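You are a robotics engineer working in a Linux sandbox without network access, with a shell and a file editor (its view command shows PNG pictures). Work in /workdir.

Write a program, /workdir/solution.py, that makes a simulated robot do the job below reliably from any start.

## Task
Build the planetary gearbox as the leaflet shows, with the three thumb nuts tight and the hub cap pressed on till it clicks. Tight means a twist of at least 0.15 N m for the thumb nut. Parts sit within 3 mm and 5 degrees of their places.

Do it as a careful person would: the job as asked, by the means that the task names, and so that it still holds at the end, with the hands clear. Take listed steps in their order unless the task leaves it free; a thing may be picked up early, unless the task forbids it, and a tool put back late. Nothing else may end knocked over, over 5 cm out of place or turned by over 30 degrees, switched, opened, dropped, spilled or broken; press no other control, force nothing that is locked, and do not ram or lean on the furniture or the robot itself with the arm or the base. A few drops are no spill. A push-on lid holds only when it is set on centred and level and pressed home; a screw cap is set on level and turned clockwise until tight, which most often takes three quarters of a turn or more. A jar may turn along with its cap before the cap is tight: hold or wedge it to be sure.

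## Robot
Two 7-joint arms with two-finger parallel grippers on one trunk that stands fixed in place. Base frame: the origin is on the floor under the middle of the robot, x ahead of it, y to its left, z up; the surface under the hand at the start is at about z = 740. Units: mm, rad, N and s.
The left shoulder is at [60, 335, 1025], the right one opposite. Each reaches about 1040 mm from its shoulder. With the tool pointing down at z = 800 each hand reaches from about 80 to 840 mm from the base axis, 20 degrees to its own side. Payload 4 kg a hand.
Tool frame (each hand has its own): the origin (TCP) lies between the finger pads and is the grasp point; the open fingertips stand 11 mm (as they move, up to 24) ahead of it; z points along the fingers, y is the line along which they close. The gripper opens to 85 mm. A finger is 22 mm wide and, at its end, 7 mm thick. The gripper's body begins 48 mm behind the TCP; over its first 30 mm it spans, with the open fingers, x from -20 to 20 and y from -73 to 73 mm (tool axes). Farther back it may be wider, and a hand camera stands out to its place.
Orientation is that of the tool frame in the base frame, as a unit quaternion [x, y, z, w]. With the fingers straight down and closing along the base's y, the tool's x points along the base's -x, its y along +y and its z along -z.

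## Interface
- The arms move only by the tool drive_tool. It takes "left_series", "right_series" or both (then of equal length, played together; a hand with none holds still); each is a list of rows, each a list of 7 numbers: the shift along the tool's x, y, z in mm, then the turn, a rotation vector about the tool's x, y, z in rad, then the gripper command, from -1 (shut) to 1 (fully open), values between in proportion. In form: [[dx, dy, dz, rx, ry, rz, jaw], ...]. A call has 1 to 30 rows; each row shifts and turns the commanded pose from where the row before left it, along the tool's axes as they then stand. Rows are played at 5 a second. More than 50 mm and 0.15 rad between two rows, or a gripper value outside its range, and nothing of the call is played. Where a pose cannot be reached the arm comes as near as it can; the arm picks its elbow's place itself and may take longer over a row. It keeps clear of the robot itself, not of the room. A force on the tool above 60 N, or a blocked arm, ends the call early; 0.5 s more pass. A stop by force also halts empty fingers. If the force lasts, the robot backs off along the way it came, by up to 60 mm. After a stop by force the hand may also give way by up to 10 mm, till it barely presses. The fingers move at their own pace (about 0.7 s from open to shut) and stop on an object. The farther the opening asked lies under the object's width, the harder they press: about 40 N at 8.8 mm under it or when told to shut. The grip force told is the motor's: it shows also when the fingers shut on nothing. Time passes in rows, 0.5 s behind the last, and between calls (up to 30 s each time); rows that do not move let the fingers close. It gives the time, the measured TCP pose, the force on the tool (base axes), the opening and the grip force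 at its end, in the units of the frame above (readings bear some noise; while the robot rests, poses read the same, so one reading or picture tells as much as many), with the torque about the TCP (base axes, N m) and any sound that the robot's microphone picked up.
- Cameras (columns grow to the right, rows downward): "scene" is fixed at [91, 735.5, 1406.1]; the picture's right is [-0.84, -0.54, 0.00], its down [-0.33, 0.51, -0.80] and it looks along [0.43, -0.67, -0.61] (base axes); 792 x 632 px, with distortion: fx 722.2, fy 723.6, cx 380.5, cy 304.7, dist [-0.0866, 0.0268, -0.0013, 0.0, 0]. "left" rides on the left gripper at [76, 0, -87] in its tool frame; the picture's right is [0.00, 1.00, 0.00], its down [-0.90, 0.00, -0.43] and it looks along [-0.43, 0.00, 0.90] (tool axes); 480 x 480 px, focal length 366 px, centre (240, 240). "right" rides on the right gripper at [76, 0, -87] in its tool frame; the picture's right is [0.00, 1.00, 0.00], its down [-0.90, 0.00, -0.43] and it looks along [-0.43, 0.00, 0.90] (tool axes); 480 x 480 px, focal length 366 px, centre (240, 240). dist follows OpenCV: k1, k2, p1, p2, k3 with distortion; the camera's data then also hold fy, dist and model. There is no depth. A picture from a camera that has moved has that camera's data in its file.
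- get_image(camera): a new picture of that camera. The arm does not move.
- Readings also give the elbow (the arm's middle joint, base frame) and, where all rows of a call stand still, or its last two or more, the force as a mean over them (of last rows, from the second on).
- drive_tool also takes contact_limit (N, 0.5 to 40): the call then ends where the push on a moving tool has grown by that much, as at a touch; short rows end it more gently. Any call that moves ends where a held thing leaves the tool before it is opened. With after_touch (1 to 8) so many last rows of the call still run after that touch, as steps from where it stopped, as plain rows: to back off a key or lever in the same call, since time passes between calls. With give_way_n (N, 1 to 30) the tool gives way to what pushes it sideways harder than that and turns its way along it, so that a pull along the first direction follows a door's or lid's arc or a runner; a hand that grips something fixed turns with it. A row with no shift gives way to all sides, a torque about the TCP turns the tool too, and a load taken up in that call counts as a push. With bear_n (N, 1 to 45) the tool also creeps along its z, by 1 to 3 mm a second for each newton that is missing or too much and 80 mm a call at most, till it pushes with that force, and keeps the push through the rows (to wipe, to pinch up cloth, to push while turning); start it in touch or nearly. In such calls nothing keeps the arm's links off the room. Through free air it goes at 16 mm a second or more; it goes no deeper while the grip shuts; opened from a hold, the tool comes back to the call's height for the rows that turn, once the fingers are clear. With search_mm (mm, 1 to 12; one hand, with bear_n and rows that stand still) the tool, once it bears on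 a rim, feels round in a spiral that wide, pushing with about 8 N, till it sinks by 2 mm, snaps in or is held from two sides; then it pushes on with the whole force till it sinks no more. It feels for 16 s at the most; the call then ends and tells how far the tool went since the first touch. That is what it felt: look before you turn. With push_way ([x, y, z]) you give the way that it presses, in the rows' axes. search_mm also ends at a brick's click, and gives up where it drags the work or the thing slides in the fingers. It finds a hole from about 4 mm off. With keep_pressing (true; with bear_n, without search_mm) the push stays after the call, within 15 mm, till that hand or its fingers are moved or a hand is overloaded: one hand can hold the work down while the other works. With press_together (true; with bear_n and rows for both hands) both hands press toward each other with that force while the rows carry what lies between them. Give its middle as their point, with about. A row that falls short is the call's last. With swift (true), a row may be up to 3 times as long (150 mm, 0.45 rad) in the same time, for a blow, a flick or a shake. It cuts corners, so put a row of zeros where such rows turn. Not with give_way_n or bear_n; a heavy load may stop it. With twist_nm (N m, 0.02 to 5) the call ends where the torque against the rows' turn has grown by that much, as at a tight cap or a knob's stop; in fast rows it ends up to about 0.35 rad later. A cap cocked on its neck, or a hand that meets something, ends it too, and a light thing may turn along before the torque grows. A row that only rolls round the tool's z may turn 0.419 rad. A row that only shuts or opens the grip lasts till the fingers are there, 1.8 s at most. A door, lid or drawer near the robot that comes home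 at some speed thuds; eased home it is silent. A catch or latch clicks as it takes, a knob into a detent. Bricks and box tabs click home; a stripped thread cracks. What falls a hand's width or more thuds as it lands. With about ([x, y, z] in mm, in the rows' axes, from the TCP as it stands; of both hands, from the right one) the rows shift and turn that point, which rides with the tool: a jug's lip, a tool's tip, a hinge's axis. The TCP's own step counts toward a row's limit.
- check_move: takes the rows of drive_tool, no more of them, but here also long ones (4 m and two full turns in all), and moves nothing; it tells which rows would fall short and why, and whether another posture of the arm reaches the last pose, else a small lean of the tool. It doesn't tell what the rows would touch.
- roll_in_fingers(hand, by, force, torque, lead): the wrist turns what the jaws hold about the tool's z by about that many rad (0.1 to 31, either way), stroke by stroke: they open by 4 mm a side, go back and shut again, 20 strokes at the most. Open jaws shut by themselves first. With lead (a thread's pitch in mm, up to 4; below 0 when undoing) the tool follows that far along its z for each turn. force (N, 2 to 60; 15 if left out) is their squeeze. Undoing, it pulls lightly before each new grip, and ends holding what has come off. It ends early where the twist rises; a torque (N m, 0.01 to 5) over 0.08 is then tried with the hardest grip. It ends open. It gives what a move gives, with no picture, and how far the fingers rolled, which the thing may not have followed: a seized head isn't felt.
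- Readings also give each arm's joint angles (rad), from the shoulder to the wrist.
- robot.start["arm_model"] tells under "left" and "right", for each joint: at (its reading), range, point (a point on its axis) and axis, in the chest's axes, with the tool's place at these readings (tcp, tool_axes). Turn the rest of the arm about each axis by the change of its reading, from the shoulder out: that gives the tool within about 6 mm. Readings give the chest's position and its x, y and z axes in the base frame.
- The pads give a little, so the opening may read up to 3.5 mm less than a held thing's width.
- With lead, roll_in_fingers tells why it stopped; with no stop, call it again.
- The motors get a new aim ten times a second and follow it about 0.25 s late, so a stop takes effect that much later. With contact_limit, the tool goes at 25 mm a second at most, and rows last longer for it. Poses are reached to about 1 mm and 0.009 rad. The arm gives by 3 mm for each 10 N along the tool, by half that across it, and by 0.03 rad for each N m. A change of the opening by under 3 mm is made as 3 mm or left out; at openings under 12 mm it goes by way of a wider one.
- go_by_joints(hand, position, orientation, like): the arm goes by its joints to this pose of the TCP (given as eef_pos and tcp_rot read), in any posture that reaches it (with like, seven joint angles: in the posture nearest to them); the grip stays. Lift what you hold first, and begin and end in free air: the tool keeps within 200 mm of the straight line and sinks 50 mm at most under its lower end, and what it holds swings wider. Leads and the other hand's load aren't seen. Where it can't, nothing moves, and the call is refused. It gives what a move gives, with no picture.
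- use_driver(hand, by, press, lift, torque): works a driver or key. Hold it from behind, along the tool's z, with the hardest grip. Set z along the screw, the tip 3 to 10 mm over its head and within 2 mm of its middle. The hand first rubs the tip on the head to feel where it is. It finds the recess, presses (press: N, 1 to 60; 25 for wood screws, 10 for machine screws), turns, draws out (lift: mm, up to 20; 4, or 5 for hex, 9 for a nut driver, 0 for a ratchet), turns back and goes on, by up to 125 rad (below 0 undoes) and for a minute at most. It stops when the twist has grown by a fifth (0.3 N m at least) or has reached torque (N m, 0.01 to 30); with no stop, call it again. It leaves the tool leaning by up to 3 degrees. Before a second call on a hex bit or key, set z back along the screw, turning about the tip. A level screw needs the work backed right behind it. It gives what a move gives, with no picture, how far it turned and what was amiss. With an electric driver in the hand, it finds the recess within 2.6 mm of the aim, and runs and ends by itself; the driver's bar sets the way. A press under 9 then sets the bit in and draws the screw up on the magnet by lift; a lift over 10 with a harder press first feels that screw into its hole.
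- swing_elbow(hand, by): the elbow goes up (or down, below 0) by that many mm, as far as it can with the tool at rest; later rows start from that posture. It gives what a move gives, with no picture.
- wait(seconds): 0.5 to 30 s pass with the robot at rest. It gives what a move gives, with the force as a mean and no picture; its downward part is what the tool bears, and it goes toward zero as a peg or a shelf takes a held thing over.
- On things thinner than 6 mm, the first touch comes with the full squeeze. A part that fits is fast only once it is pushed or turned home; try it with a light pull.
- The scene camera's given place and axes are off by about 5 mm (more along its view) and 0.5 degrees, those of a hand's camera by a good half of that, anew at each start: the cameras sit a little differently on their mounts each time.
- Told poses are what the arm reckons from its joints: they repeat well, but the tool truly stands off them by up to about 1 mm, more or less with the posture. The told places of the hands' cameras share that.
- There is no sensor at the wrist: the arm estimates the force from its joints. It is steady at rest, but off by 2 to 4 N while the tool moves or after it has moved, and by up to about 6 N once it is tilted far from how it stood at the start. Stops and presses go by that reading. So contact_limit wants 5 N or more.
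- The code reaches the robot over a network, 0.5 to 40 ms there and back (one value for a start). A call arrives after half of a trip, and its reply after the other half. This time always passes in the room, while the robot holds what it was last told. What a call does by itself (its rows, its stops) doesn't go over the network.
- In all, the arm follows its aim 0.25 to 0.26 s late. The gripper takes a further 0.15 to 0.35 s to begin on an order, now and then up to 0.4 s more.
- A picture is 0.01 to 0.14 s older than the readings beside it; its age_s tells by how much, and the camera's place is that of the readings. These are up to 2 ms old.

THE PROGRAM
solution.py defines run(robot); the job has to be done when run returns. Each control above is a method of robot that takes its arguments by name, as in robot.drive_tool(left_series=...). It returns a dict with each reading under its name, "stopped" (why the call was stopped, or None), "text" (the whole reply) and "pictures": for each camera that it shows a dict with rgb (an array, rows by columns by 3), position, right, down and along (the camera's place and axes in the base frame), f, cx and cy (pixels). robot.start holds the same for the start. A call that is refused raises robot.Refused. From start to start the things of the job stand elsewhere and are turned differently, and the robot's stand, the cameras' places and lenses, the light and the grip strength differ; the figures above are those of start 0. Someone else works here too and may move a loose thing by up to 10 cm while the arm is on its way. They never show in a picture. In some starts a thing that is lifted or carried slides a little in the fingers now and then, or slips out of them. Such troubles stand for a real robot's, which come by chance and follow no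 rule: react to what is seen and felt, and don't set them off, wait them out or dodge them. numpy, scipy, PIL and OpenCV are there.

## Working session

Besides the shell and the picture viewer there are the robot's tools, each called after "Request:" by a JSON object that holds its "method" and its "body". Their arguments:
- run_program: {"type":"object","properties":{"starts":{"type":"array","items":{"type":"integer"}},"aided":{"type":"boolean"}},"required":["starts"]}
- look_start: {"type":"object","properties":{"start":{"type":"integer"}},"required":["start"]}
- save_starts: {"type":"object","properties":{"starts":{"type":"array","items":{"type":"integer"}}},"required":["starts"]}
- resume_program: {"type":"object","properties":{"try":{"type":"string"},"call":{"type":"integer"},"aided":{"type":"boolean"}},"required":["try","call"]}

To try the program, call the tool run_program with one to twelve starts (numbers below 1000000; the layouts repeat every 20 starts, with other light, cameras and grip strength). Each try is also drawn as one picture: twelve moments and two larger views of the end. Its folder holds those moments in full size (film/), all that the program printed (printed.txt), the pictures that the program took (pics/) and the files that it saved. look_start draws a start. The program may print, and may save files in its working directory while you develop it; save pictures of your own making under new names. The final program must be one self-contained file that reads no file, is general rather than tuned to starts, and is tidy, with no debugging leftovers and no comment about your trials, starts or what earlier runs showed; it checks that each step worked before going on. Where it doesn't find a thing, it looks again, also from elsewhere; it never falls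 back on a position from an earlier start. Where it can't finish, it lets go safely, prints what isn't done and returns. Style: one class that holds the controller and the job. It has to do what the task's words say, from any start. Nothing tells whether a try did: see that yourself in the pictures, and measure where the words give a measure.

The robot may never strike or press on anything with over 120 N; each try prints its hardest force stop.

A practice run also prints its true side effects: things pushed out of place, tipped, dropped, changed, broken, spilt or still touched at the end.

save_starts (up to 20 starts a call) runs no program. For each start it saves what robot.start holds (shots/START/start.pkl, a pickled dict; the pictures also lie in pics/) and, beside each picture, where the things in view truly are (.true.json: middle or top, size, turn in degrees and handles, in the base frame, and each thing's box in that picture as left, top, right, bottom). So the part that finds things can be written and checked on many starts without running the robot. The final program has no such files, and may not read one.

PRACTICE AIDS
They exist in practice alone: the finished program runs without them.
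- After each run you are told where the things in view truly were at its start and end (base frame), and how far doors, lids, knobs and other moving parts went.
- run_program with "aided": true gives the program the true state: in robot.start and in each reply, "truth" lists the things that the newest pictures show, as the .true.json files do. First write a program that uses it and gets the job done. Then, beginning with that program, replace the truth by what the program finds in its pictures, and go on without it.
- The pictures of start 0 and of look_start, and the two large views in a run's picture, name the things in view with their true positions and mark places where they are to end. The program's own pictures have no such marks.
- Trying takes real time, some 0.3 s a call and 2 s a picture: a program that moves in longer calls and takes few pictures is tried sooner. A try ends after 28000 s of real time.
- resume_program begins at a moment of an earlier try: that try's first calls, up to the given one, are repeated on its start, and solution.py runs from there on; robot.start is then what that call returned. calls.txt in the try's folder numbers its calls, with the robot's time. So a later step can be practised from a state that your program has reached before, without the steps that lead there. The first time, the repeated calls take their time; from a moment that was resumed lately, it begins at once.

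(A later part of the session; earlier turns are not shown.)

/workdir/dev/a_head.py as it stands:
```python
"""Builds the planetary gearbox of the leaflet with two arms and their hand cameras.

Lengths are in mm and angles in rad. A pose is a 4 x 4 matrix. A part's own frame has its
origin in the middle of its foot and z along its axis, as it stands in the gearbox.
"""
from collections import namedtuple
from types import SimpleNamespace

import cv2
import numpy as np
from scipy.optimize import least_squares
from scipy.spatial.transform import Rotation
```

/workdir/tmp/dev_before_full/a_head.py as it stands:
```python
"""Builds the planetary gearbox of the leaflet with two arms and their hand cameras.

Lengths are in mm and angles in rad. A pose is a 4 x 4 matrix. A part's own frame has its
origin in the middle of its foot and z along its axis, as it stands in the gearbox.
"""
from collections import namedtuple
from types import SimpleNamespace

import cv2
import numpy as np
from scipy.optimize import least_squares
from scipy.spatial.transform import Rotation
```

```bash
cd /workdir && sed -n '160,277p' runs/024_start0/trace.txt | cut -c1-170; cat tmp/sv.py; cat dev/vis.py
```

```text
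  inspect v125 [ 399. -250.  756.] [ 399.87 -250.15  748.86] tilt 0 s0.58
  plan right seats cost 1.9/1.3 open 38 turn [-0.  0.  0.] in tool [ 0.    0.   29.39] 
  pick v126 True w 24.9 grip 40.1
  held v127 shift [-1.24  0.04  1.85] turn [ 0.  -1.8 -0.1] s0.67 SLID
  lower gap 6.0 [ 1.13 -0.42] [ 0.71 -0.68] turn [ 1.  2. 87.]
  held v128 shift [-0.41  0.02 -0.06] turn [ 0.  -0.3 -0.3] s0.65 
  review v129 SEATED [ 0.01 -0.28  7.39] tilt 0.8 s0.72 [10, 6, 6, 5]
== f14 call 488 t627 real 838
    nut v130 z 49.11 yaw 23.5 Q 0.11 F [0.1, -0.1, -0.4] off [-0.15  0.01]
    nut v131 z 48.44 yaw 23.7 Q 0.05 F [-0.7, 2.0, -1.9] off [ 0.53 -0.06]
    nut v132 z 47.70 yaw 23.8 Q 0.04 F [-0.2, 1.7, -1.3] off [0.15 0.47]
    nut v133 z 46.94 yaw 26.6 Q 0.13 F [-0.8, 1.5, -2.0] off [0.58 0.55]
    nut v134 z 46.29 yaw 27.4 Q 0.18 F [0.4, 0.9, 0.6] off [ 0.51 -0.11]
    nut v135 z 45.59 yaw 27.6 Q 0.2 F [0.0, 1.7, 0.6] off [0.37 0.23]
    nut v136 z 44.90 yaw 28.4 Q 0.18 F [-2.2, 1.1, -1.1] off [ 0.2  -0.24]
    nut v137 z 44.12 yaw 29.7 Q 0.2 F [-1.1, 2.2, -1.5] off [-0.18  0.2 ]
    nut v138 z 43.42 yaw 29.4 Q 0.18 F [2.5, -0.9, -0.4] off [ 0.17 -0.46]
  run_down right idle 0.14 n 9 plate moved [0.05 0.  ] -0.0
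    nut v139 z 43.09 yaw 28.8 Q 0.1 F [0.3, 1.3, 0.9] off [-0.34  0.48]
  pressed [-4.8, -3.2, 47.8] Q 0.28 [-0.94 -0.65 -0.11] [ -6.09  -3.7  -35.5 ]
    nut v140 z 43.14 yaw 12.4 Q 0.25 F [-4.3, -3.3, 45.4] off [-1.15 -0.13]
    nut v141 z 43.31 yaw 28.1 Q 0.1 F [-5.8, -4.0, 45.7] off [-1.13  0.07]
    nut v142 z 43.99 yaw 14.8 Q 0.05 F [-5.8, -4.3, 45.0] off [-1.01  0.32]
    nut v143 z 51.48 yaw 27.5 Q 0.14 F [-3.7, -4.4, 44.8] off [-0.97  0.39]
    nut v144 z 51.71 yaw 11.4 Q 0.02 F [-3.1, -3.2, 44.3] off [-0.66  0.46]
    nut v145 z 51.96 yaw 28.6 Q -0.04 F [-5.2, -1.5, 43.8] off [-0.6   0.37]
    nut v146 z 54.35 yaw 15.2 Q 0.14 F [-4.2, -3.0, 43.1] off [-0.2   0.46]
    nut v147 z 54.96 yaw 1.2 Q 0.06 F [-2.4, -3.0, 45.0] off [-0.14  0.3 ]
    nut v148 z 54.39 yaw 15.1 Q -0.04 F [-3.7, -4.0, 43.2] off [0.08 0.17]
    nut v149 z 53.90 yaw 29.8 Q 0.08 F [-5.7, -2.9, 43.1] off [ 0.14 -0.05]
    nut v150 z 52.21 yaw 11.6 Q 0.1 F [-4.4, -3.5, 42.5] off [ 0.14 -0.27]
    nut v151 z 51.64 yaw 29.5 Q 0.39 F [-4.3, -4.1, 40.7] off [ 0.03 -0.39]
    nut v152 z 53.38 yaw 16.8 Q 0.37 F [-5.4, -4.3, 42.5] off [ 0.4  -1.42]
    nut v153 z 52.59 yaw 20.0 Q 0.41 F [-6.3, -7.7, 43.8] off [ 0.82 -3.03]
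  tighten [] Q after 0.09
    nut v154 z 51.87 yaw 21.6 Q 0.09 F [-0.7, 0.4, -1.2] off [ 0.28 -0.52]
  pressed [-13.1, -6.8, 48.0] Q 0.1 [-2.02 -0.23 -9.5 ] [ -2.71  -3.87 -44.71]
    nut v155 z 53.94 yaw 22.0 Q 0.39 F [-11.4, -6.3, 47.8] off [-0.44 -0.5 ]
    nut v156 z 54.08 yaw 22.1 Q 0.33 F [-8.6, -7.1, 48.7] off [ 1.06 -0.86]
    nut v157 z 54.36 yaw 22.8 Q 0.37 F [-9.5, -6.1, 46.8] off [ 2.29 -1.11]
    nut v158 z 54.06 yaw 21.2 Q 0.49 F [-6.2, -5.3, 45.7] off [ 3.19 -1.24]
    nut v159 z 54.34 yaw 21.4 Q 0.13 F [-0.2, -6.3, 44.5] off [ 4.67 -1.27]
  tighten [] Q after 0.11
!! the nut is not seen on its pin
  review v161 SEATED [-0.14  0.03 -0.54] tilt 0.8 s0.65 [10, 6, 7, 5]
== f14 call 614 t790 real 1157
    nut v162 z 42.75 yaw 21.8 Q 0.17 F [-0.7, 1.0, -0.7] off [0.27 0.72]
  run_down right idle 0.17 n 1 plate moved [-0.08  0.3 ] 0.0
    nut v163 z 42.76 yaw 21.9 Q 0.17 F [-0.7, 1.0, -0.7] off [0.36 0.51]
  pressed [-6.0, -2.5, 44.3] Q 0.15 [-1.03  0.4  -0.34] [ -6.07  -3.69 -35.39]
    nut v164 z 43.38 yaw 23.0 Q 0.3 F [-5.8, -4.5, 46.1] off [-0.52 -0.99]
    nut v165 z 43.86 yaw 23.0 Q 0.37 F [-7.7, -7.7, 44.8] off [-0.08 -2.62]
    nut v166 z 43.89 yaw 21.3 Q 0.34 F [-7.4, -10.8, 45.9] off [-0.18 -3.9 ]
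  tighten [0.3, 0.37, 0.34] Q after 0.2
    nut v167 z 51.44 yaw 21.7 Q 0.2 F [1.4, 2.2, -2.0] off [0.   0.32]
  pressed [-8.4, -6.6, 44.4] Q 0.25 [-1.77 -1.09 -8.76] [ -4.29  -2.8  -42.4 ]
    nut v168 z 53.97 yaw 22.2 Q 0.37 F [-9.2, -8.6, 44.6] off [-0.82 -1.99]
    nut v169 z 54.06 yaw 22.0 Q 0.4 F [-8.9, -10.1, 45.4] off [ 0.03 -3.09]
    nut v170 z 54.37 yaw 20.7 Q 0.48 F [-11.2, -13.0, 45.0] off [ 0.8  -3.34]
    nut v171 z 53.86 yaw 21.9 Q 0.24 F [-11.8, -16.1, 46.6] off [ 0.91 -3.33]
    nut v172 z 54.24 yaw 23.3 Q 0.33 F [-8.9, -18.6, 45.3] off [ 1.35 -2.5 ]
    nut v173 z 54.71 yaw 20.4 Q 0.53 F [-6.3, -17.0, 43.8] off [ 2.02 -1.31]
    nut v174 z 54.06 yaw 20.3 Q 0.33 F [-2.5, -13.4, 41.6] off [ 3.53 -0.54]
    nut v175 z 52.81 yaw 8.7 Q 0.38 F [3.0, -14.2, 40.3] off [ 4.71 -0.91]
  tighten [] Q after 0.03
    nut v176 z 51.60 yaw 22.7 Q 0.03 F [1.2, 0.1, -0.6] off [-0.06  0.02]
  pressed [-12.9, -6.1, 49.7] Q -0.06 [-1.92 -0.21 -9.  ] [ -3.6   -3.75 -45.43]
    nut v177 z 53.87 yaw 24.1 Q 0.16 F [-10.1, -7.5, 50.0] off [-0.61 -1.37]
    nut v178 z 54.34 yaw 21.9 Q 0.34 F [-9.6, -10.3, 50.2] off [ 0.28 -2.42]
    nut v179 z 54.14 yaw 20.3 Q 0.43 F [-10.2, -10.0, 47.1] off [ 0.98 -2.81]
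    nut v180 z 54.37 yaw 21.7 Q 0.38 F [-9.4, -11.9, 48.2] off [ 1.79 -2.8 ]
    nut v181 z 54.00 yaw 22.3 Q 0.34 F [-7.1, -14.8, 47.3] off [ 2.58 -2.05]
    nut v182 z 52.15 yaw 21.9 Q 0.33 F [-5.8, -12.8, 46.0] off [ 3.06 -1.57]
    nut v183 z 51.73 yaw 22.4 Q 0.35 F [2.1, -12.6, 44.7] off [ 4.73 -1.72]
  tighten [] Q after 0.04
    nut v184 z 51.75 yaw 21.1 Q 0.04 F [-1.5, -0.6, 0.7] off [-0.37  0.29]
  pressed [-12.0, -6.8, 46.5] Q 0.24 [-2.13 -1.16 -9.29] [ -2.69  -2.28 -43.12]
    nut v185 z 51.52 yaw 21.7 Q 0.4 F [-11.9, -10.8, 45.5] off [-0.44 -1.49]
    nut v186 z 54.17 yaw 21.4 Q 0.36 F [-10.9, -11.1, 46.1] off [ 0.88 -1.91]
    nut v187 z 54.06 yaw 22.8 Q 0.42 F [-10.2, -10.6, 45.6] off [ 1.93 -1.57]
    nut v188 z 54.31 yaw 21.4 Q 0.32 F [-7.1, -10.3, 46.0] off [ 2.31 -1.63]
    nut v189 z 53.99 yaw 21.2 Q 0.51 F [-4.2, -10.9, 44.9] off [ 3.18 -1.27]
!! the nut is not seen on its pin
  review v191 SEATED [0.28 0.03 0.38] tilt 0.8 s0.72 [10, 6, 6, 4]
== f14 call 720 t887 real 1335
    nut v192 z 42.58 yaw 22.6 Q 0.26 F [0.4, 2.5, -0.5] off [0.08 0.09]
  run_down right idle 0.26 n 1 plate moved [0.17 0.37] -0.0
    nut v193 z 42.70 yaw 22.4 Q 0.26 F [0.4, 2.5, -0.5] off [0.1  0.04]
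  pressed [-7.6, -2.7, 46.4] Q 0.27 [-0.78 -0.68 -0.41] [ -6.25  -3.81 -36.49]
    nut v194 z 43.42 yaw 23.0 Q 0.4 F [-6.2, -5.5, 46.7] off [ 0.08 -1.84]
    nut v195 z 43.90 yaw 23.5 Q 0.38 F [-5.8, -8.6, 46.4] off [ 0.67 -3.25]
    nut v196 z 43.70 yaw 20.8 Q 0.45 F [-7.6, -12.4, 50.5] off [ 0.7  -4.03]
  tighten [0.4, 0.38, 0.45] Q after 0.02
    nut v197 z 51.41 yaw 21.8 Q 0.02 F [-0.4, 0.9, -1.6] off [-0.3   0.13]
  pressed [-7.7, -3.4, 43.8] Q 0.12 [-1.67 -0.28 -8.71] [ -5.49  -4.36 -43.17]
    nut v198 z 53.96 yaw 22.5 Q 0.53 F [-8.8, -4.8, 47.9] off [-0.76 -1.54]
    nut v199 z 54.35 yaw 22.5 Q 0.44 F [-7.5, -7.2, 45.2] off [-0.05 -2.94]
    nut v200 z 54.09 yaw 21.6 Q 0.47 F [-7.9, -12.1, 46.3] off [-0.05 -4.17]
    nut v201 z 53.88 yaw 21.7 Q 0.26 F [-12.5, -16.3, 48.6] off [ 0.12 -4.11]
    nut v202 z 54.24 yaw 22.8 Q 0.5 F [-11.8, -18.9, 48.9] off [ 0.85 -2.55]
    nut v203 z 54.65 yaw 21.0 Q 0.35 F [-9.2, -16.1, 46.3] off [ 0.88 -1.22]
    nut v204 z 54.04 yaw 20.2 Q 0.26 F [-5.1, -14.7, 44.3] off [2.1  0.06]
    nut v205 z 52.75 yaw 29.9 Q 0.43 F [-0.6, -14.4, 43.9] off [ 3.54 -0.36]
    nut v206 z 51.67 yaw 24.1 Q 0.33 F [4.0, -12.8, 43.5] off [ 4.57 -1.58]
  tighten [] Q after 0.09
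    nut v207 z 51.53 yaw 21.8 Q 0.09 F [-0.4, 1.0, -0.4] off [0.02 0.61]
  pressed [-8.1, -4.8, 45.1] Q 0.08 [-1.76 -0.75 -8.87] [ -4.58  -3.16 -43.17]
    nut v208 z 51.49 yaw 20.7 Q 0.36 F [-9.0, -8.0, 45.6] off [-0.92 -2.68]
    nut v209 z 51.71 yaw 21.5 Q 0.44 F [-10.5, -12.0, 46.8] off [-0.2  -3.65]
    nut v210 z 51.77 yaw 19.9 Q 0.6 F [-13.1, -17.3, 46.6] off [-0.09 -4.49]
    nut v211 z 53.96 yaw 21.8 Q 0.51 F [-11.9, -20.4, 47.4] off [ 0.07 -3.9 ]
    nut v212 z 54.35 yaw 20.9 Q 0.48 F [-15.6, -23.2, 49.8] off [-0.43 -3.32]
    nut v213 z 54.31 yaw 21.5 Q 0.36 F [-15.3, -20.9, 49.6] off [-0.14 -1.05]
    nut v214 z 53.92 yaw 20.4 Q 0.34 F [-10.2, -18.2, 46.3] off [0.94 1.76]
!! the nut is not seen on its pin
  review v216 SEATED [-0.08 -0.13 -0.03] tilt 1.1 s0.71 [10, 6, 6, 4]
== 15 call 806 t965 real 1487
nut
"""sv.py size cols run:i[:u,v,half] ...  show logged views (crops)"""
__import__('sys').path.insert(0,'/workdir/dev')
from vis import *
import sys
size,cols=int(sys.argv[1]),int(sys.argv[2]); L={}; ims=[]; run=None
for a in sys.argv[3:]:
    p=a.split(':')
    if not p[0].isdigit(): run=p.pop(0)
    if run not in L: L[run]=pickle.load(open(f'runs/{run}/log.pkl','rb'))['log']
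    im=cv2.imdecode(L[run][int(p[0])]['rgb'],1); u,v,h=map(float,p[1].split(',')) if len(p)>1 else (240,240,240)
    s=size/2/h; ims.append(label(cv2.warpAffine(im,np.array([[s,0,size/2-s*u],[0,s,size/2-s*v]]),(size,size),flags=cv2.INTER_CUBIC),f'{run[4:]} v{p[0]}'))
show(ims,cols)
import sys,pickle,numpy as np,cv2,glob
np.set_printoptions(suppress=True,linewidth=200,precision=2)
import os; os.chdir('/workdir')
src=''.join(open(f).read() for f in ['dev/a_head.py','dev/a_const.py']+sorted(glob.glob('dev/[b-y]_*.py')))
open('tmp/built.py','w').write(src); sys.path.insert(0,'/workdir/tmp')
from built import *
import built
G=GearboxBuilder
def blank():
    g=G.__new__(G); g.models={n:G.model(s) for n,s in SHAPES.items()}
    g.nominal=G.pose(CAMERA_PLACE,Rotation.from_matrix(CAMERA_AXES).as_matrix()); g.mount={h:g.nominal.copy() for h in ('left','right')}; g.wood={}; g.nominal_mount=g.nominal; g.built=[]; g.plate=None; g.held=None; g.boards=[]; g.ground=np.full(MAP_SIZE,TABLE,np.float32); g.clutter=g.ground.copy()
    return g
def view(g,p):
    R=Rotation.from_matrix(np.array([p['right'],p['down'],p['along']]).T).as_matrix()@g.nominal[:3,:3].T
    v=g.make_view(p['hand'],p,G.pose(p['tcp'][0],R),p['width']); v.rgb=p['rgb']; v.tag=p['tag']; return v
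def load(g,run): return [view(g,p) for p in pickle.load(open(f'runs/{run}/log.pkl','rb'))]
def draw(g,v,items,size=400,half=None,others=(),dots=True):
    n,P=items[0]; m=g.models[n]; c=g.project(v,g.carry(P,m.middle))
    if half is None:
        half=np.abs(g.project(v,g.carry(P,np.vstack(m.hulls)))-c).max()*1.25
    s=size/2/half; A=np.array([[s,0,size/2-s*c[0]],[0,s,size/2-s*c[1]]])
    im=cv2.warpAffine(v.rgb,A,(size,size),flags=cv2.INTER_CUBIC)
    for n,P in items if dots else []:
        pts,w=g.visible_edges(g.models[n],P,v,others)
        for q in g.project(v,g.carry(P,pts)):
            q=A@[q[0],q[1],1]; cv2.circle(im,(int(round(q[0]*8)),int(round(q[1]*8))),6,(255,0,255),-1,cv2.LINE_AA,3)
    return im
def label(im,t):
    cv2.putText(im,t,(2,12),0,.42,(0,0,0),3); cv2.putText(im,t,(2,12),0,.42,(255,255,255),1); return im
def show(ims,cols,out='tmp/a.png'):
    ims=list(ims)
    while len(ims)%cols: ims.append(ims[0]*0)
    cv2.imwrite(out,np.vstack([np.hstack(ims[i:i+cols]) for i in range(0,len(ims),cols)])[:,:,::-1])
def refine(g,name,data,slack=(3,3,3,.05,.05,.1),fix=(),iters=4,reach=1.2):
    """data: list of (views,pose). prints dr,dz per rim (joint least squares)."""
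    m=g.models[name]; sh=m.shape
    rims=[Rim(z,o,s.x,s.y) for s in sh.solids for o in (s.outer,) for z,k in ((s.foot,'f'),(s.top,'t')) if o and k in s.edges]+list(sh.rims)
    keys=[]; ids=[]
    for r in rims:
        k=(round(r.z,2),round(float(np.linalg.norm(g.polygon(r.outline),axis=1).max()),2))
        if k not in keys: keys.append(k)
        ids+=[keys.index(k)]*len(g.along_outline(r.outline,sh.gap)[0])
    ids=np.array(ids); K=len(keys); base=m.points.copy(); nrm=np.c_[m.ways[:,1],-m.ways[:,0],0*m.ways[:,0]]; x=np.zeros(2*K)
    vis=[]
    for views,P in data:
        vv=[]
        for v in views:
            pts,_=g.visible_edges(m,P,v,()); S=set(map(tuple,pts)); vv.append(np.array([tuple(p) in S for p in base]))
        vis.append(vv)
    poses=[P for _,P in data]
    for it in range(iters):
        H=np.eye(2*K)/1.0**2; b=-x/1.0**2; sup=np.zeros(K); cnt=np.zeros(K); sol=[]
        for k,c in fix: H[2*k+c,2*k+c]+=1e6
        pts=base+nrm*x[2*ids,None]+np.outer(x[2*ids+1],UP)
        for (views,_),P,vv in zip(data,poses,vis):
            A=[];B=[];e=[];w=[]
            for v,s in zip(views,vv):
                if not s.any(): continue
                W=g.carry(P,pts[s]); cam=g.camera(v); px,ac,miss,wt=g.match_edges(v,W,m.ways[s]@P[:3,:3].T,reach)
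                pull=np.c_[ac,-((px-v.centre)*ac).sum(1)/v.focal]@cam[:3,:3].T*(v.focal/((W-cam[:3,3])@cam[:3,2]))[:,None]
                A.append(np.c_[pull,np.cross(W-P[:3,3],pull)]); Bi=np.zeros((len(W),2*K)); i=np.arange(len(W))
                Bi[i,2*ids[s]]=(pull*(nrm[s]@P[:3,:3].T)).sum(1); Bi[i,2*ids[s]+1]=pull@P[:3,2]; B.append(Bi); e.append(miss); w.append(wt)
                np.add.at(sup,ids[s],wt); np.add.at(cnt,ids[s],1)
            A,B,e,w=np.vstack(A),np.vstack(B),np.concatenate(e),np.concatenate(w)
            Hi=np.linalg.inv(A.T*w@A+np.diag(1/np.square(slack))); AB=A.T*w@B
            H+=B.T*w@B-AB.T@Hi@AB; b+=B.T*w@e-AB.T@Hi@(A.T*w@e); sol.append((Hi,A.T*w@e,AB))
        dx=np.linalg.solve(H,b); x+=dx
        for i,(Hi,ae,AB) in enumerate(sol):
            c=Hi@(ae-AB@dx); o=poses[i][:3,3]; poses[i]=g.pose(o+c[:3],c[3:])@g.pose(-o)@poses[i]
    print(name)
    for k,key in enumerate(keys): print(f'  {k}: z {key[0]} -> {key[0]+x[2*k+1]:.2f}   r {key[1]} -> {key[1]+x[2*k]:.2f}   support {sup[k]/max(cnt[k],1):.2f} n {int(cnt[k])}')
    return poses
def load2(run):
    d=pickle.load(open(f'runs/{run}/log.pkl','rb')); g=blank(); g.mount=d['mount']; g.wood=d['wood']; g.plate=d['plate']; g.boards=d['boards']; g.built=[]; g.d=d
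    class Lazy:
        tags=[p['tag'] for p in d['log']]
        def __len__(s): return len(d['log'])
        def __getitem__(s,i):
            if isinstance(i,slice): return [s[k] for k in range(*i.indices(len(s)))]
            p=dict(d['log'][i]); p['rgb']=cv2.imdecode(p['rgb'],1); v=g.make_view(p['hand'],p,p['tool'],p['width']); v.rgb=p['rgb']; v.tag=p['tag']; v.t=p['t']; return v
    return g,Lazy()
```

```bash
cd /workdir && python3 tmp/sv.py 320 4 024_start0:139:240,250,110 140:240,250,110 143:240,250,110 146:240,250,110 151:240,250,110 153:240,250,110 154:240,250,110 160:240,250,110
```

```text
(no output)
```

View /workdir/tmp/a.png

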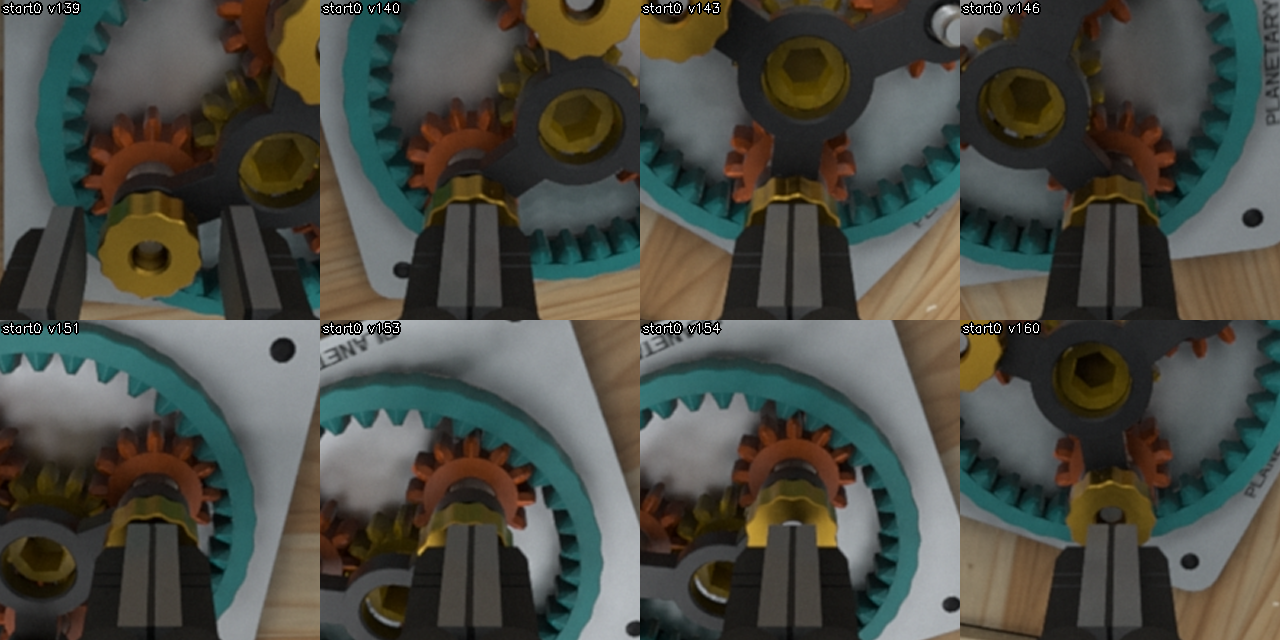

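```bash
cd /workdir && sed -n '147,172p' runs/024_start3/trace.txt | cut -c1-170; echo; sed -n '250,284p' runs/024_start13/trace.txt | cut -c1-170; echo;  sed -n '187,200p' runs/024_start17/trace.txt | cut -c1-170;  echo;  sed -n '156,182p' runs/024_start8/trace.txt | cut -c1-170
```

```text
  run_down right idle 0.06 n 9 plate moved [-0.2  -1.24] -0.6
    nut v117 z 43.12 yaw 21.1 Q 0.04 F [0.9, 1.0, -0.1] off [0.25 0.27]
  pressed [-3.4, -0.5, 46.8] Q 0.06 [-0.92 -0.47  0.37] [ -7.07  -3.56 -39.68]
    nut v118 z 43.97 yaw 5.4 Q 0.11 F [-3.8, -1.2, 46.7] off [-1.09 -0.26]
    nut v119 z 43.62 yaw 20.8 Q 0.11 F [-4.8, -1.6, 45.4] off [-1.1  -0.23]
    nut v120 z 51.68 yaw 7.0 Q 0.12 F [-5.5, -2.8, 47.1] off [-1.03  0.05]
    nut v121 z 51.78 yaw 22.9 Q 0.03 F [-6.1, -2.0, 46.1] off [-0.84  0.3 ]
    nut v122 z 51.70 yaw 7.7 Q 0.12 F [-5.3, -2.2, 46.0] off [-0.66  0.45]
    nut v123 z 54.24 yaw 23.8 Q 0.18 F [-3.5, -0.8, 46.8] off [-0.72  0.44]
    #478 t644 drive_tool {} pos[684.  -21.3 821.5] F[-1.4  0.2  2.8] w0.0 stop=stopped in row 3 (right hand): the arm was blocked; the commanded pose is now the measured 
!! the arm was stopped
  review v124 SEATED [ 0.2   0.15 -0.65] tilt 0.5 s0.73 [10, 6, 5, 4]
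== f13 call 481 t647 real 824
    nut v125 z 42.66 yaw 10.5 Q 0.12 F [0.3, 0.0, 0.7] off [-0.08  0.46]
  run_down right idle 0.12 n 1 plate moved [-0.01 -0.46] 0.0
    nut v126 z 42.71 yaw 10.8 Q 0.12 F [0.3, 0.0, 0.7] off [-0.01  0.4 ]
  pressed [-3.7, -2.7, 48.6] Q 0.2 [-0.4  -0.46  0.03] [ -7.    -3.52 -39.24]
    nut v127 z 43.66 yaw 0.7 Q 0.32 F [-4.1, -4.0, 48.9] off [-0.47 -1.35]
    nut v128 z 43.87 yaw 1.2 Q 0.43 F [-6.0, -6.3, 48.8] off [-0.39 -3.48]
    nut v129 z 43.56 yaw 0.8 Q 0.35 F [-8.6, -10.4, 49.7] off [-0.61 -4.85]
  tighten [0.43, 0.35] Q after 0.04
    nut v130 z 43.90 yaw 1.3 Q 0.04 F [0.1, -1.0, 0.3] off [-0.11 -0.43]
  pressed [-5.3, -0.5, 49.5] Q 0.37 [-1.51  0.11 -0.96] [ -5.88  -3.99 -40.34]
    nut v131 z 43.76 yaw 1.9 Q 0.18 F [-8.5, -5.5, 49.4] off [-1.08 -2.69]
    nut v132 z 43.83 yaw 0.8 Q 0.26 F [-11.2, -9.9, 51.2] off [-0.82 -4.65]
  tighten [0.18, 0.26] Q after 0.0

  run_down right idle 0.07 n 9 plate moved [-1.02  0.95] -1.6
    nut v197 z 43.04 yaw 3.1 Q 0.04 F [-0.2, -1.3, 0.1] off [0.63 0.32]
  pressed [-0.3, -4.3, 47.0] Q 0.07 [-0.34 -0.5  -0.32] [ -4.01  -3.84 -27.23]
    nut v198 z 43.29 yaw 17.9 Q 0.12 F [-0.4, -5.5, 49.2] off [-0.67 -0.5 ]
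    nut v199 z 43.56 yaw 2.7 Q 0.24 F [-1.6, -6.3, 49.7] off [-0.73 -0.37]
    nut v200 z 43.65 yaw 18.4 Q 0.11 F [-2.1, -3.0, 50.3] off [-0.87 -0.22]
    nut v201 z 43.53 yaw 4.2 Q -0.06 F [-3.1, -5.6, 47.3] off [-0.95 -0.11]
    nut v202 z 43.65 yaw 20.7 Q 0.07 F [-4.5, -3.6, 46.8] off [-0.79  0.  ]
    nut v203 z 44.27 yaw 4.7 Q 0.31 F [-3.9, -4.0, 48.0] off [-0.67 -0.27]
    nut v204 z 43.65 yaw 5.0 Q 0.33 F [0.3, -4.9, 47.5] off [ 1.08 -0.5 ]
    nut v205 z 43.85 yaw 4.5 Q 0.24 F [1.6, -5.2, 46.3] off [ 3.12 -1.53]
    nut v206 z 43.09 yaw 3.0 Q 0.17 F [7.1, -7.4, 45.8] off [ 4.91 -3.1 ]
  tighten [0.33, 0.24, 0.17] Q after -0.24
    nut v207 z 43.83 yaw 3.9 Q -0.24 F [1.8, 0.7, 0.3] off [ 0.3  -0.07]
  pressed [0.7, -4.9, 46.5] Q 0.11 [-0.42 -0.18 -0.91] [ -4.1   -3.93 -27.88]
    nut v208 z 43.21 yaw 4.9 Q 0.33 F [0.7, -8.5, 51.6] off [ 0.25 -2.34]
    nut v209 z 43.46 yaw 3.4 Q 0.46 F [-0.2, -13.8, 53.6] off [ 0.23 -4.28]
    #856 t1105 drive_tool {} pos[421.6   7.7 820.9] F[ 1.2 -0.6  4.4] w0.0 stop=stopped in row 3 (right hand): the force on the tool passed its limit at 60 N (the reading
!! the arm was stopped
  review v210 SEATED [ 0.19 -0.18 -0.02] tilt 0.8 s0.73 [17, 27, 26, 26]
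== f15 call 859 t1107 real 1581
    nut v211 z 42.42 yaw 3.7 Q 0.01 F [0.3, 0.3, 2.0] off [0.37 0.97]
  run_down right idle 0.01 n 1 plate moved [-0.04  0.03] 0.0
    nut v212 z 42.35 yaw 4.0 Q 0.01 F [0.3, 0.3, 2.0] off [0.37 0.99]
  pressed [1.3, -3.9, 51.1] Q -0.02 [-0.48  0.43 -0.19] [ -3.91  -3.75 -26.51]
    nut v213 z 43.38 yaw 3.3 Q 0.33 F [1.2, -7.3, 50.3] off [ 0.42 -1.52]
    nut v214 z 43.47 yaw 3.6 Q 0.41 F [-0.9, -11.0, 51.4] off [ 0.7  -3.47]
    nut v215 z 43.57 yaw 5.8 Q 0.43 F [-1.6, -16.9, 55.3] off [ 0.06 -4.78]
  tighten [0.33, 0.41, 0.43] Q after -0.08
    nut v216 z 43.76 yaw 3.3 Q -0.08 F [1.7, 0.1, -0.3] off [-0.53  0.42]
  pressed [-2.5, -3.7, 48.1] Q 0.18 [-0.6  -1.07 -1.4 ] [ -3.98  -3.8  -27.23]
    nut v217 z 43.53 yaw 3.3 Q 0.36 F [0.4, -7.2, 50.9] off [-0.06 -2.89]
    nut v218 z 43.41 yaw 3.7 Q 0.55 F [-0.3, -11.8, 49.8] off [-0.17 -4.5 ]
    nut v219 z 43.50 yaw 4.6 Q 0.32 F [-3.8, -16.4, 54.4] off [-0.82 -4.58]
  tighten [0.36, 0.55, 0.32] Q after -0.01

  run_down right idle 0.05 n 9 plate moved [-2.   -0.06] -1.0
    nut v149 z 43.14 yaw 29.0 Q 0.05 F [-0.2, 1.5, 0.2] off [ 1.45 -1.05]
  pressed [-0.2, -2.3, 47.9] Q 0.18 [-0.06 -0.41 -0.42] [ -4.29  -2.51 -24.14]
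    nut v150 z 43.76 yaw 15.3 Q 0.24 F [-2.0, -2.7, 48.7] off [-0.31  0.08]
    nut v151 z 43.70 yaw 29.4 Q 0.15 F [-0.5, -1.9, 49.1] off [-0.38  0.1 ]
    nut v152 z 43.58 yaw 16.2 Q 0.01 F [-3.2, -3.3, 49.0] off [-0.16  0.22]
    nut v153 z 43.37 yaw 0.0 Q -0.08 F [-4.9, -4.2, 47.0] off [-0.32  0.26]
    nut v154 z 51.24 yaw 15.3 Q 0.06 F [-1.7, -3.5, 49.2] off [-0.33  0.3 ]
    nut v155 z 51.64 yaw 0.0 Q 0.16 F [-3.0, -2.7, 48.9] off [-0.25  0.15]
    nut v156 z 54.01 yaw 22.4 Q 0.47 F [-2.0, -3.0, 48.1] off [ 0.02 -0.33]
    nut v157 z 53.94 yaw 21.1 Q 0.35 F [-2.0, -4.6, 46.4] off [ 1.05 -1.36]
    nut v158 z 54.00 yaw 20.4 Q 0.24 F [2.0, -7.1, 45.2] off [ 1.78 -2.88]
!! the nut is not seen on its pin
  review v160 SEATED [ 0.03 -0.09 -0.01] tilt 0.4 s0.74 [10, 5, 4, 6]

  run_down right idle -0.04 n 9 plate moved [-0.68  0.6 ] -0.2
    nut v130 z 43.06 yaw 20.3 Q -0.07 F [-1.1, 0.4, -1.6] off [ 0.28 -0.99]
  pressed [-7.2, -5.0, 46.0] Q -0.08 [-1.8  -0.04 -0.43] [ -3.73  -3.72 -33.08]
    nut v131 z 43.88 yaw 5.0 Q -0.13 F [-8.2, -6.1, 48.7] off [-1.87  0.53]
    nut v132 z 43.89 yaw 20.2 Q -0.04 F [-7.9, -4.6, 45.8] off [-1.7   0.95]
    nut v133 z 43.46 yaw 6.0 Q -0.11 F [-7.5, -3.2, 45.6] off [-1.38  1.19]
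    nut v134 z 43.82 yaw 19.2 Q -0.06 F [-7.6, -4.4, 45.5] off [-0.95  1.37]
    nut v135 z 43.69 yaw 5.5 Q -0.35 F [-7.4, -1.6, 44.6] off [-0.42  1.6 ]
    nut v136 z 43.55 yaw 20.2 Q 0.11 F [-7.6, -2.8, 44.2] off [-0.05  1.72]
    nut v137 z 43.00 yaw 5.0 Q -0.06 F [-6.3, -2.2, 43.5] off [0.54 1.52]
    nut v138 z 43.33 yaw 20.6 Q 0.13 F [-3.9, -1.3, 42.9] off [0.87 1.18]
    nut v139 z 43.01 yaw 14.7 Q -0.02 F [-3.0, -1.4, 43.5] off [1.98 0.06]
    nut v140 z 43.58 yaw 11.1 Q 0.29 F [-0.3, -4.4, 43.1] off [ 3.41 -1.92]
    nut v141 z 43.24 yaw 5.0 Q 0.16 F [3.5, -6.4, 42.3] off [ 3.79 -3.44]
  tighten [] Q after -0.09
    nut v142 z 44.11 yaw 4.6 Q -0.09 F [-0.7, -0.6, -1.2] off [-0.9  -0.08]
  pressed [-7.9, -5.0, 45.5] Q -0.02 [-1.87 -0.19 -1.83] [ -2.94  -3.66 -33.85]
    nut v143 z 43.86 yaw 5.7 Q 0.17 F [-8.6, -7.1, 47.6] off [-0.67 -1.33]
    nut v144 z 43.92 yaw 3.9 Q 0.05 F [-10.1, -10.2, 47.6] off [ 0.11 -2.79]
    nut v145 z 43.78 yaw 3.6 Q 0.13 F [-8.4, -11.0, 47.2] off [ 1.25 -2.61]
  tighten [0.17, 0.05, 0.13] Q after -0.02
    nut v146 z 44.00 yaw 7.1 Q -0.02 F [1.1, 0.0, -1.5] off [-0.38  0.69]
  pressed [-5.9, -5.8, 48.0] Q 0.12 [-1.43 -0.8  -2.04] [ -4.68  -3.56 -34.57]
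    nut v147 z 43.98 yaw 5.9 Q 0.27 F [-7.6, -8.7, 47.4] off [-0.43 -2.68]
    nut v148 z 43.95 yaw 4.2 Q 0.26 F [-7.4, -11.7, 48.3] off [ 0.18 -3.77]
    nut v149 z 44.06 yaw 5.1 Q 0.31 F [-8.9, -17.6, 49.1] off [ 0.2  -5.27]
  tighten [0.27, 0.26, 0.31] Q after 0.0
```

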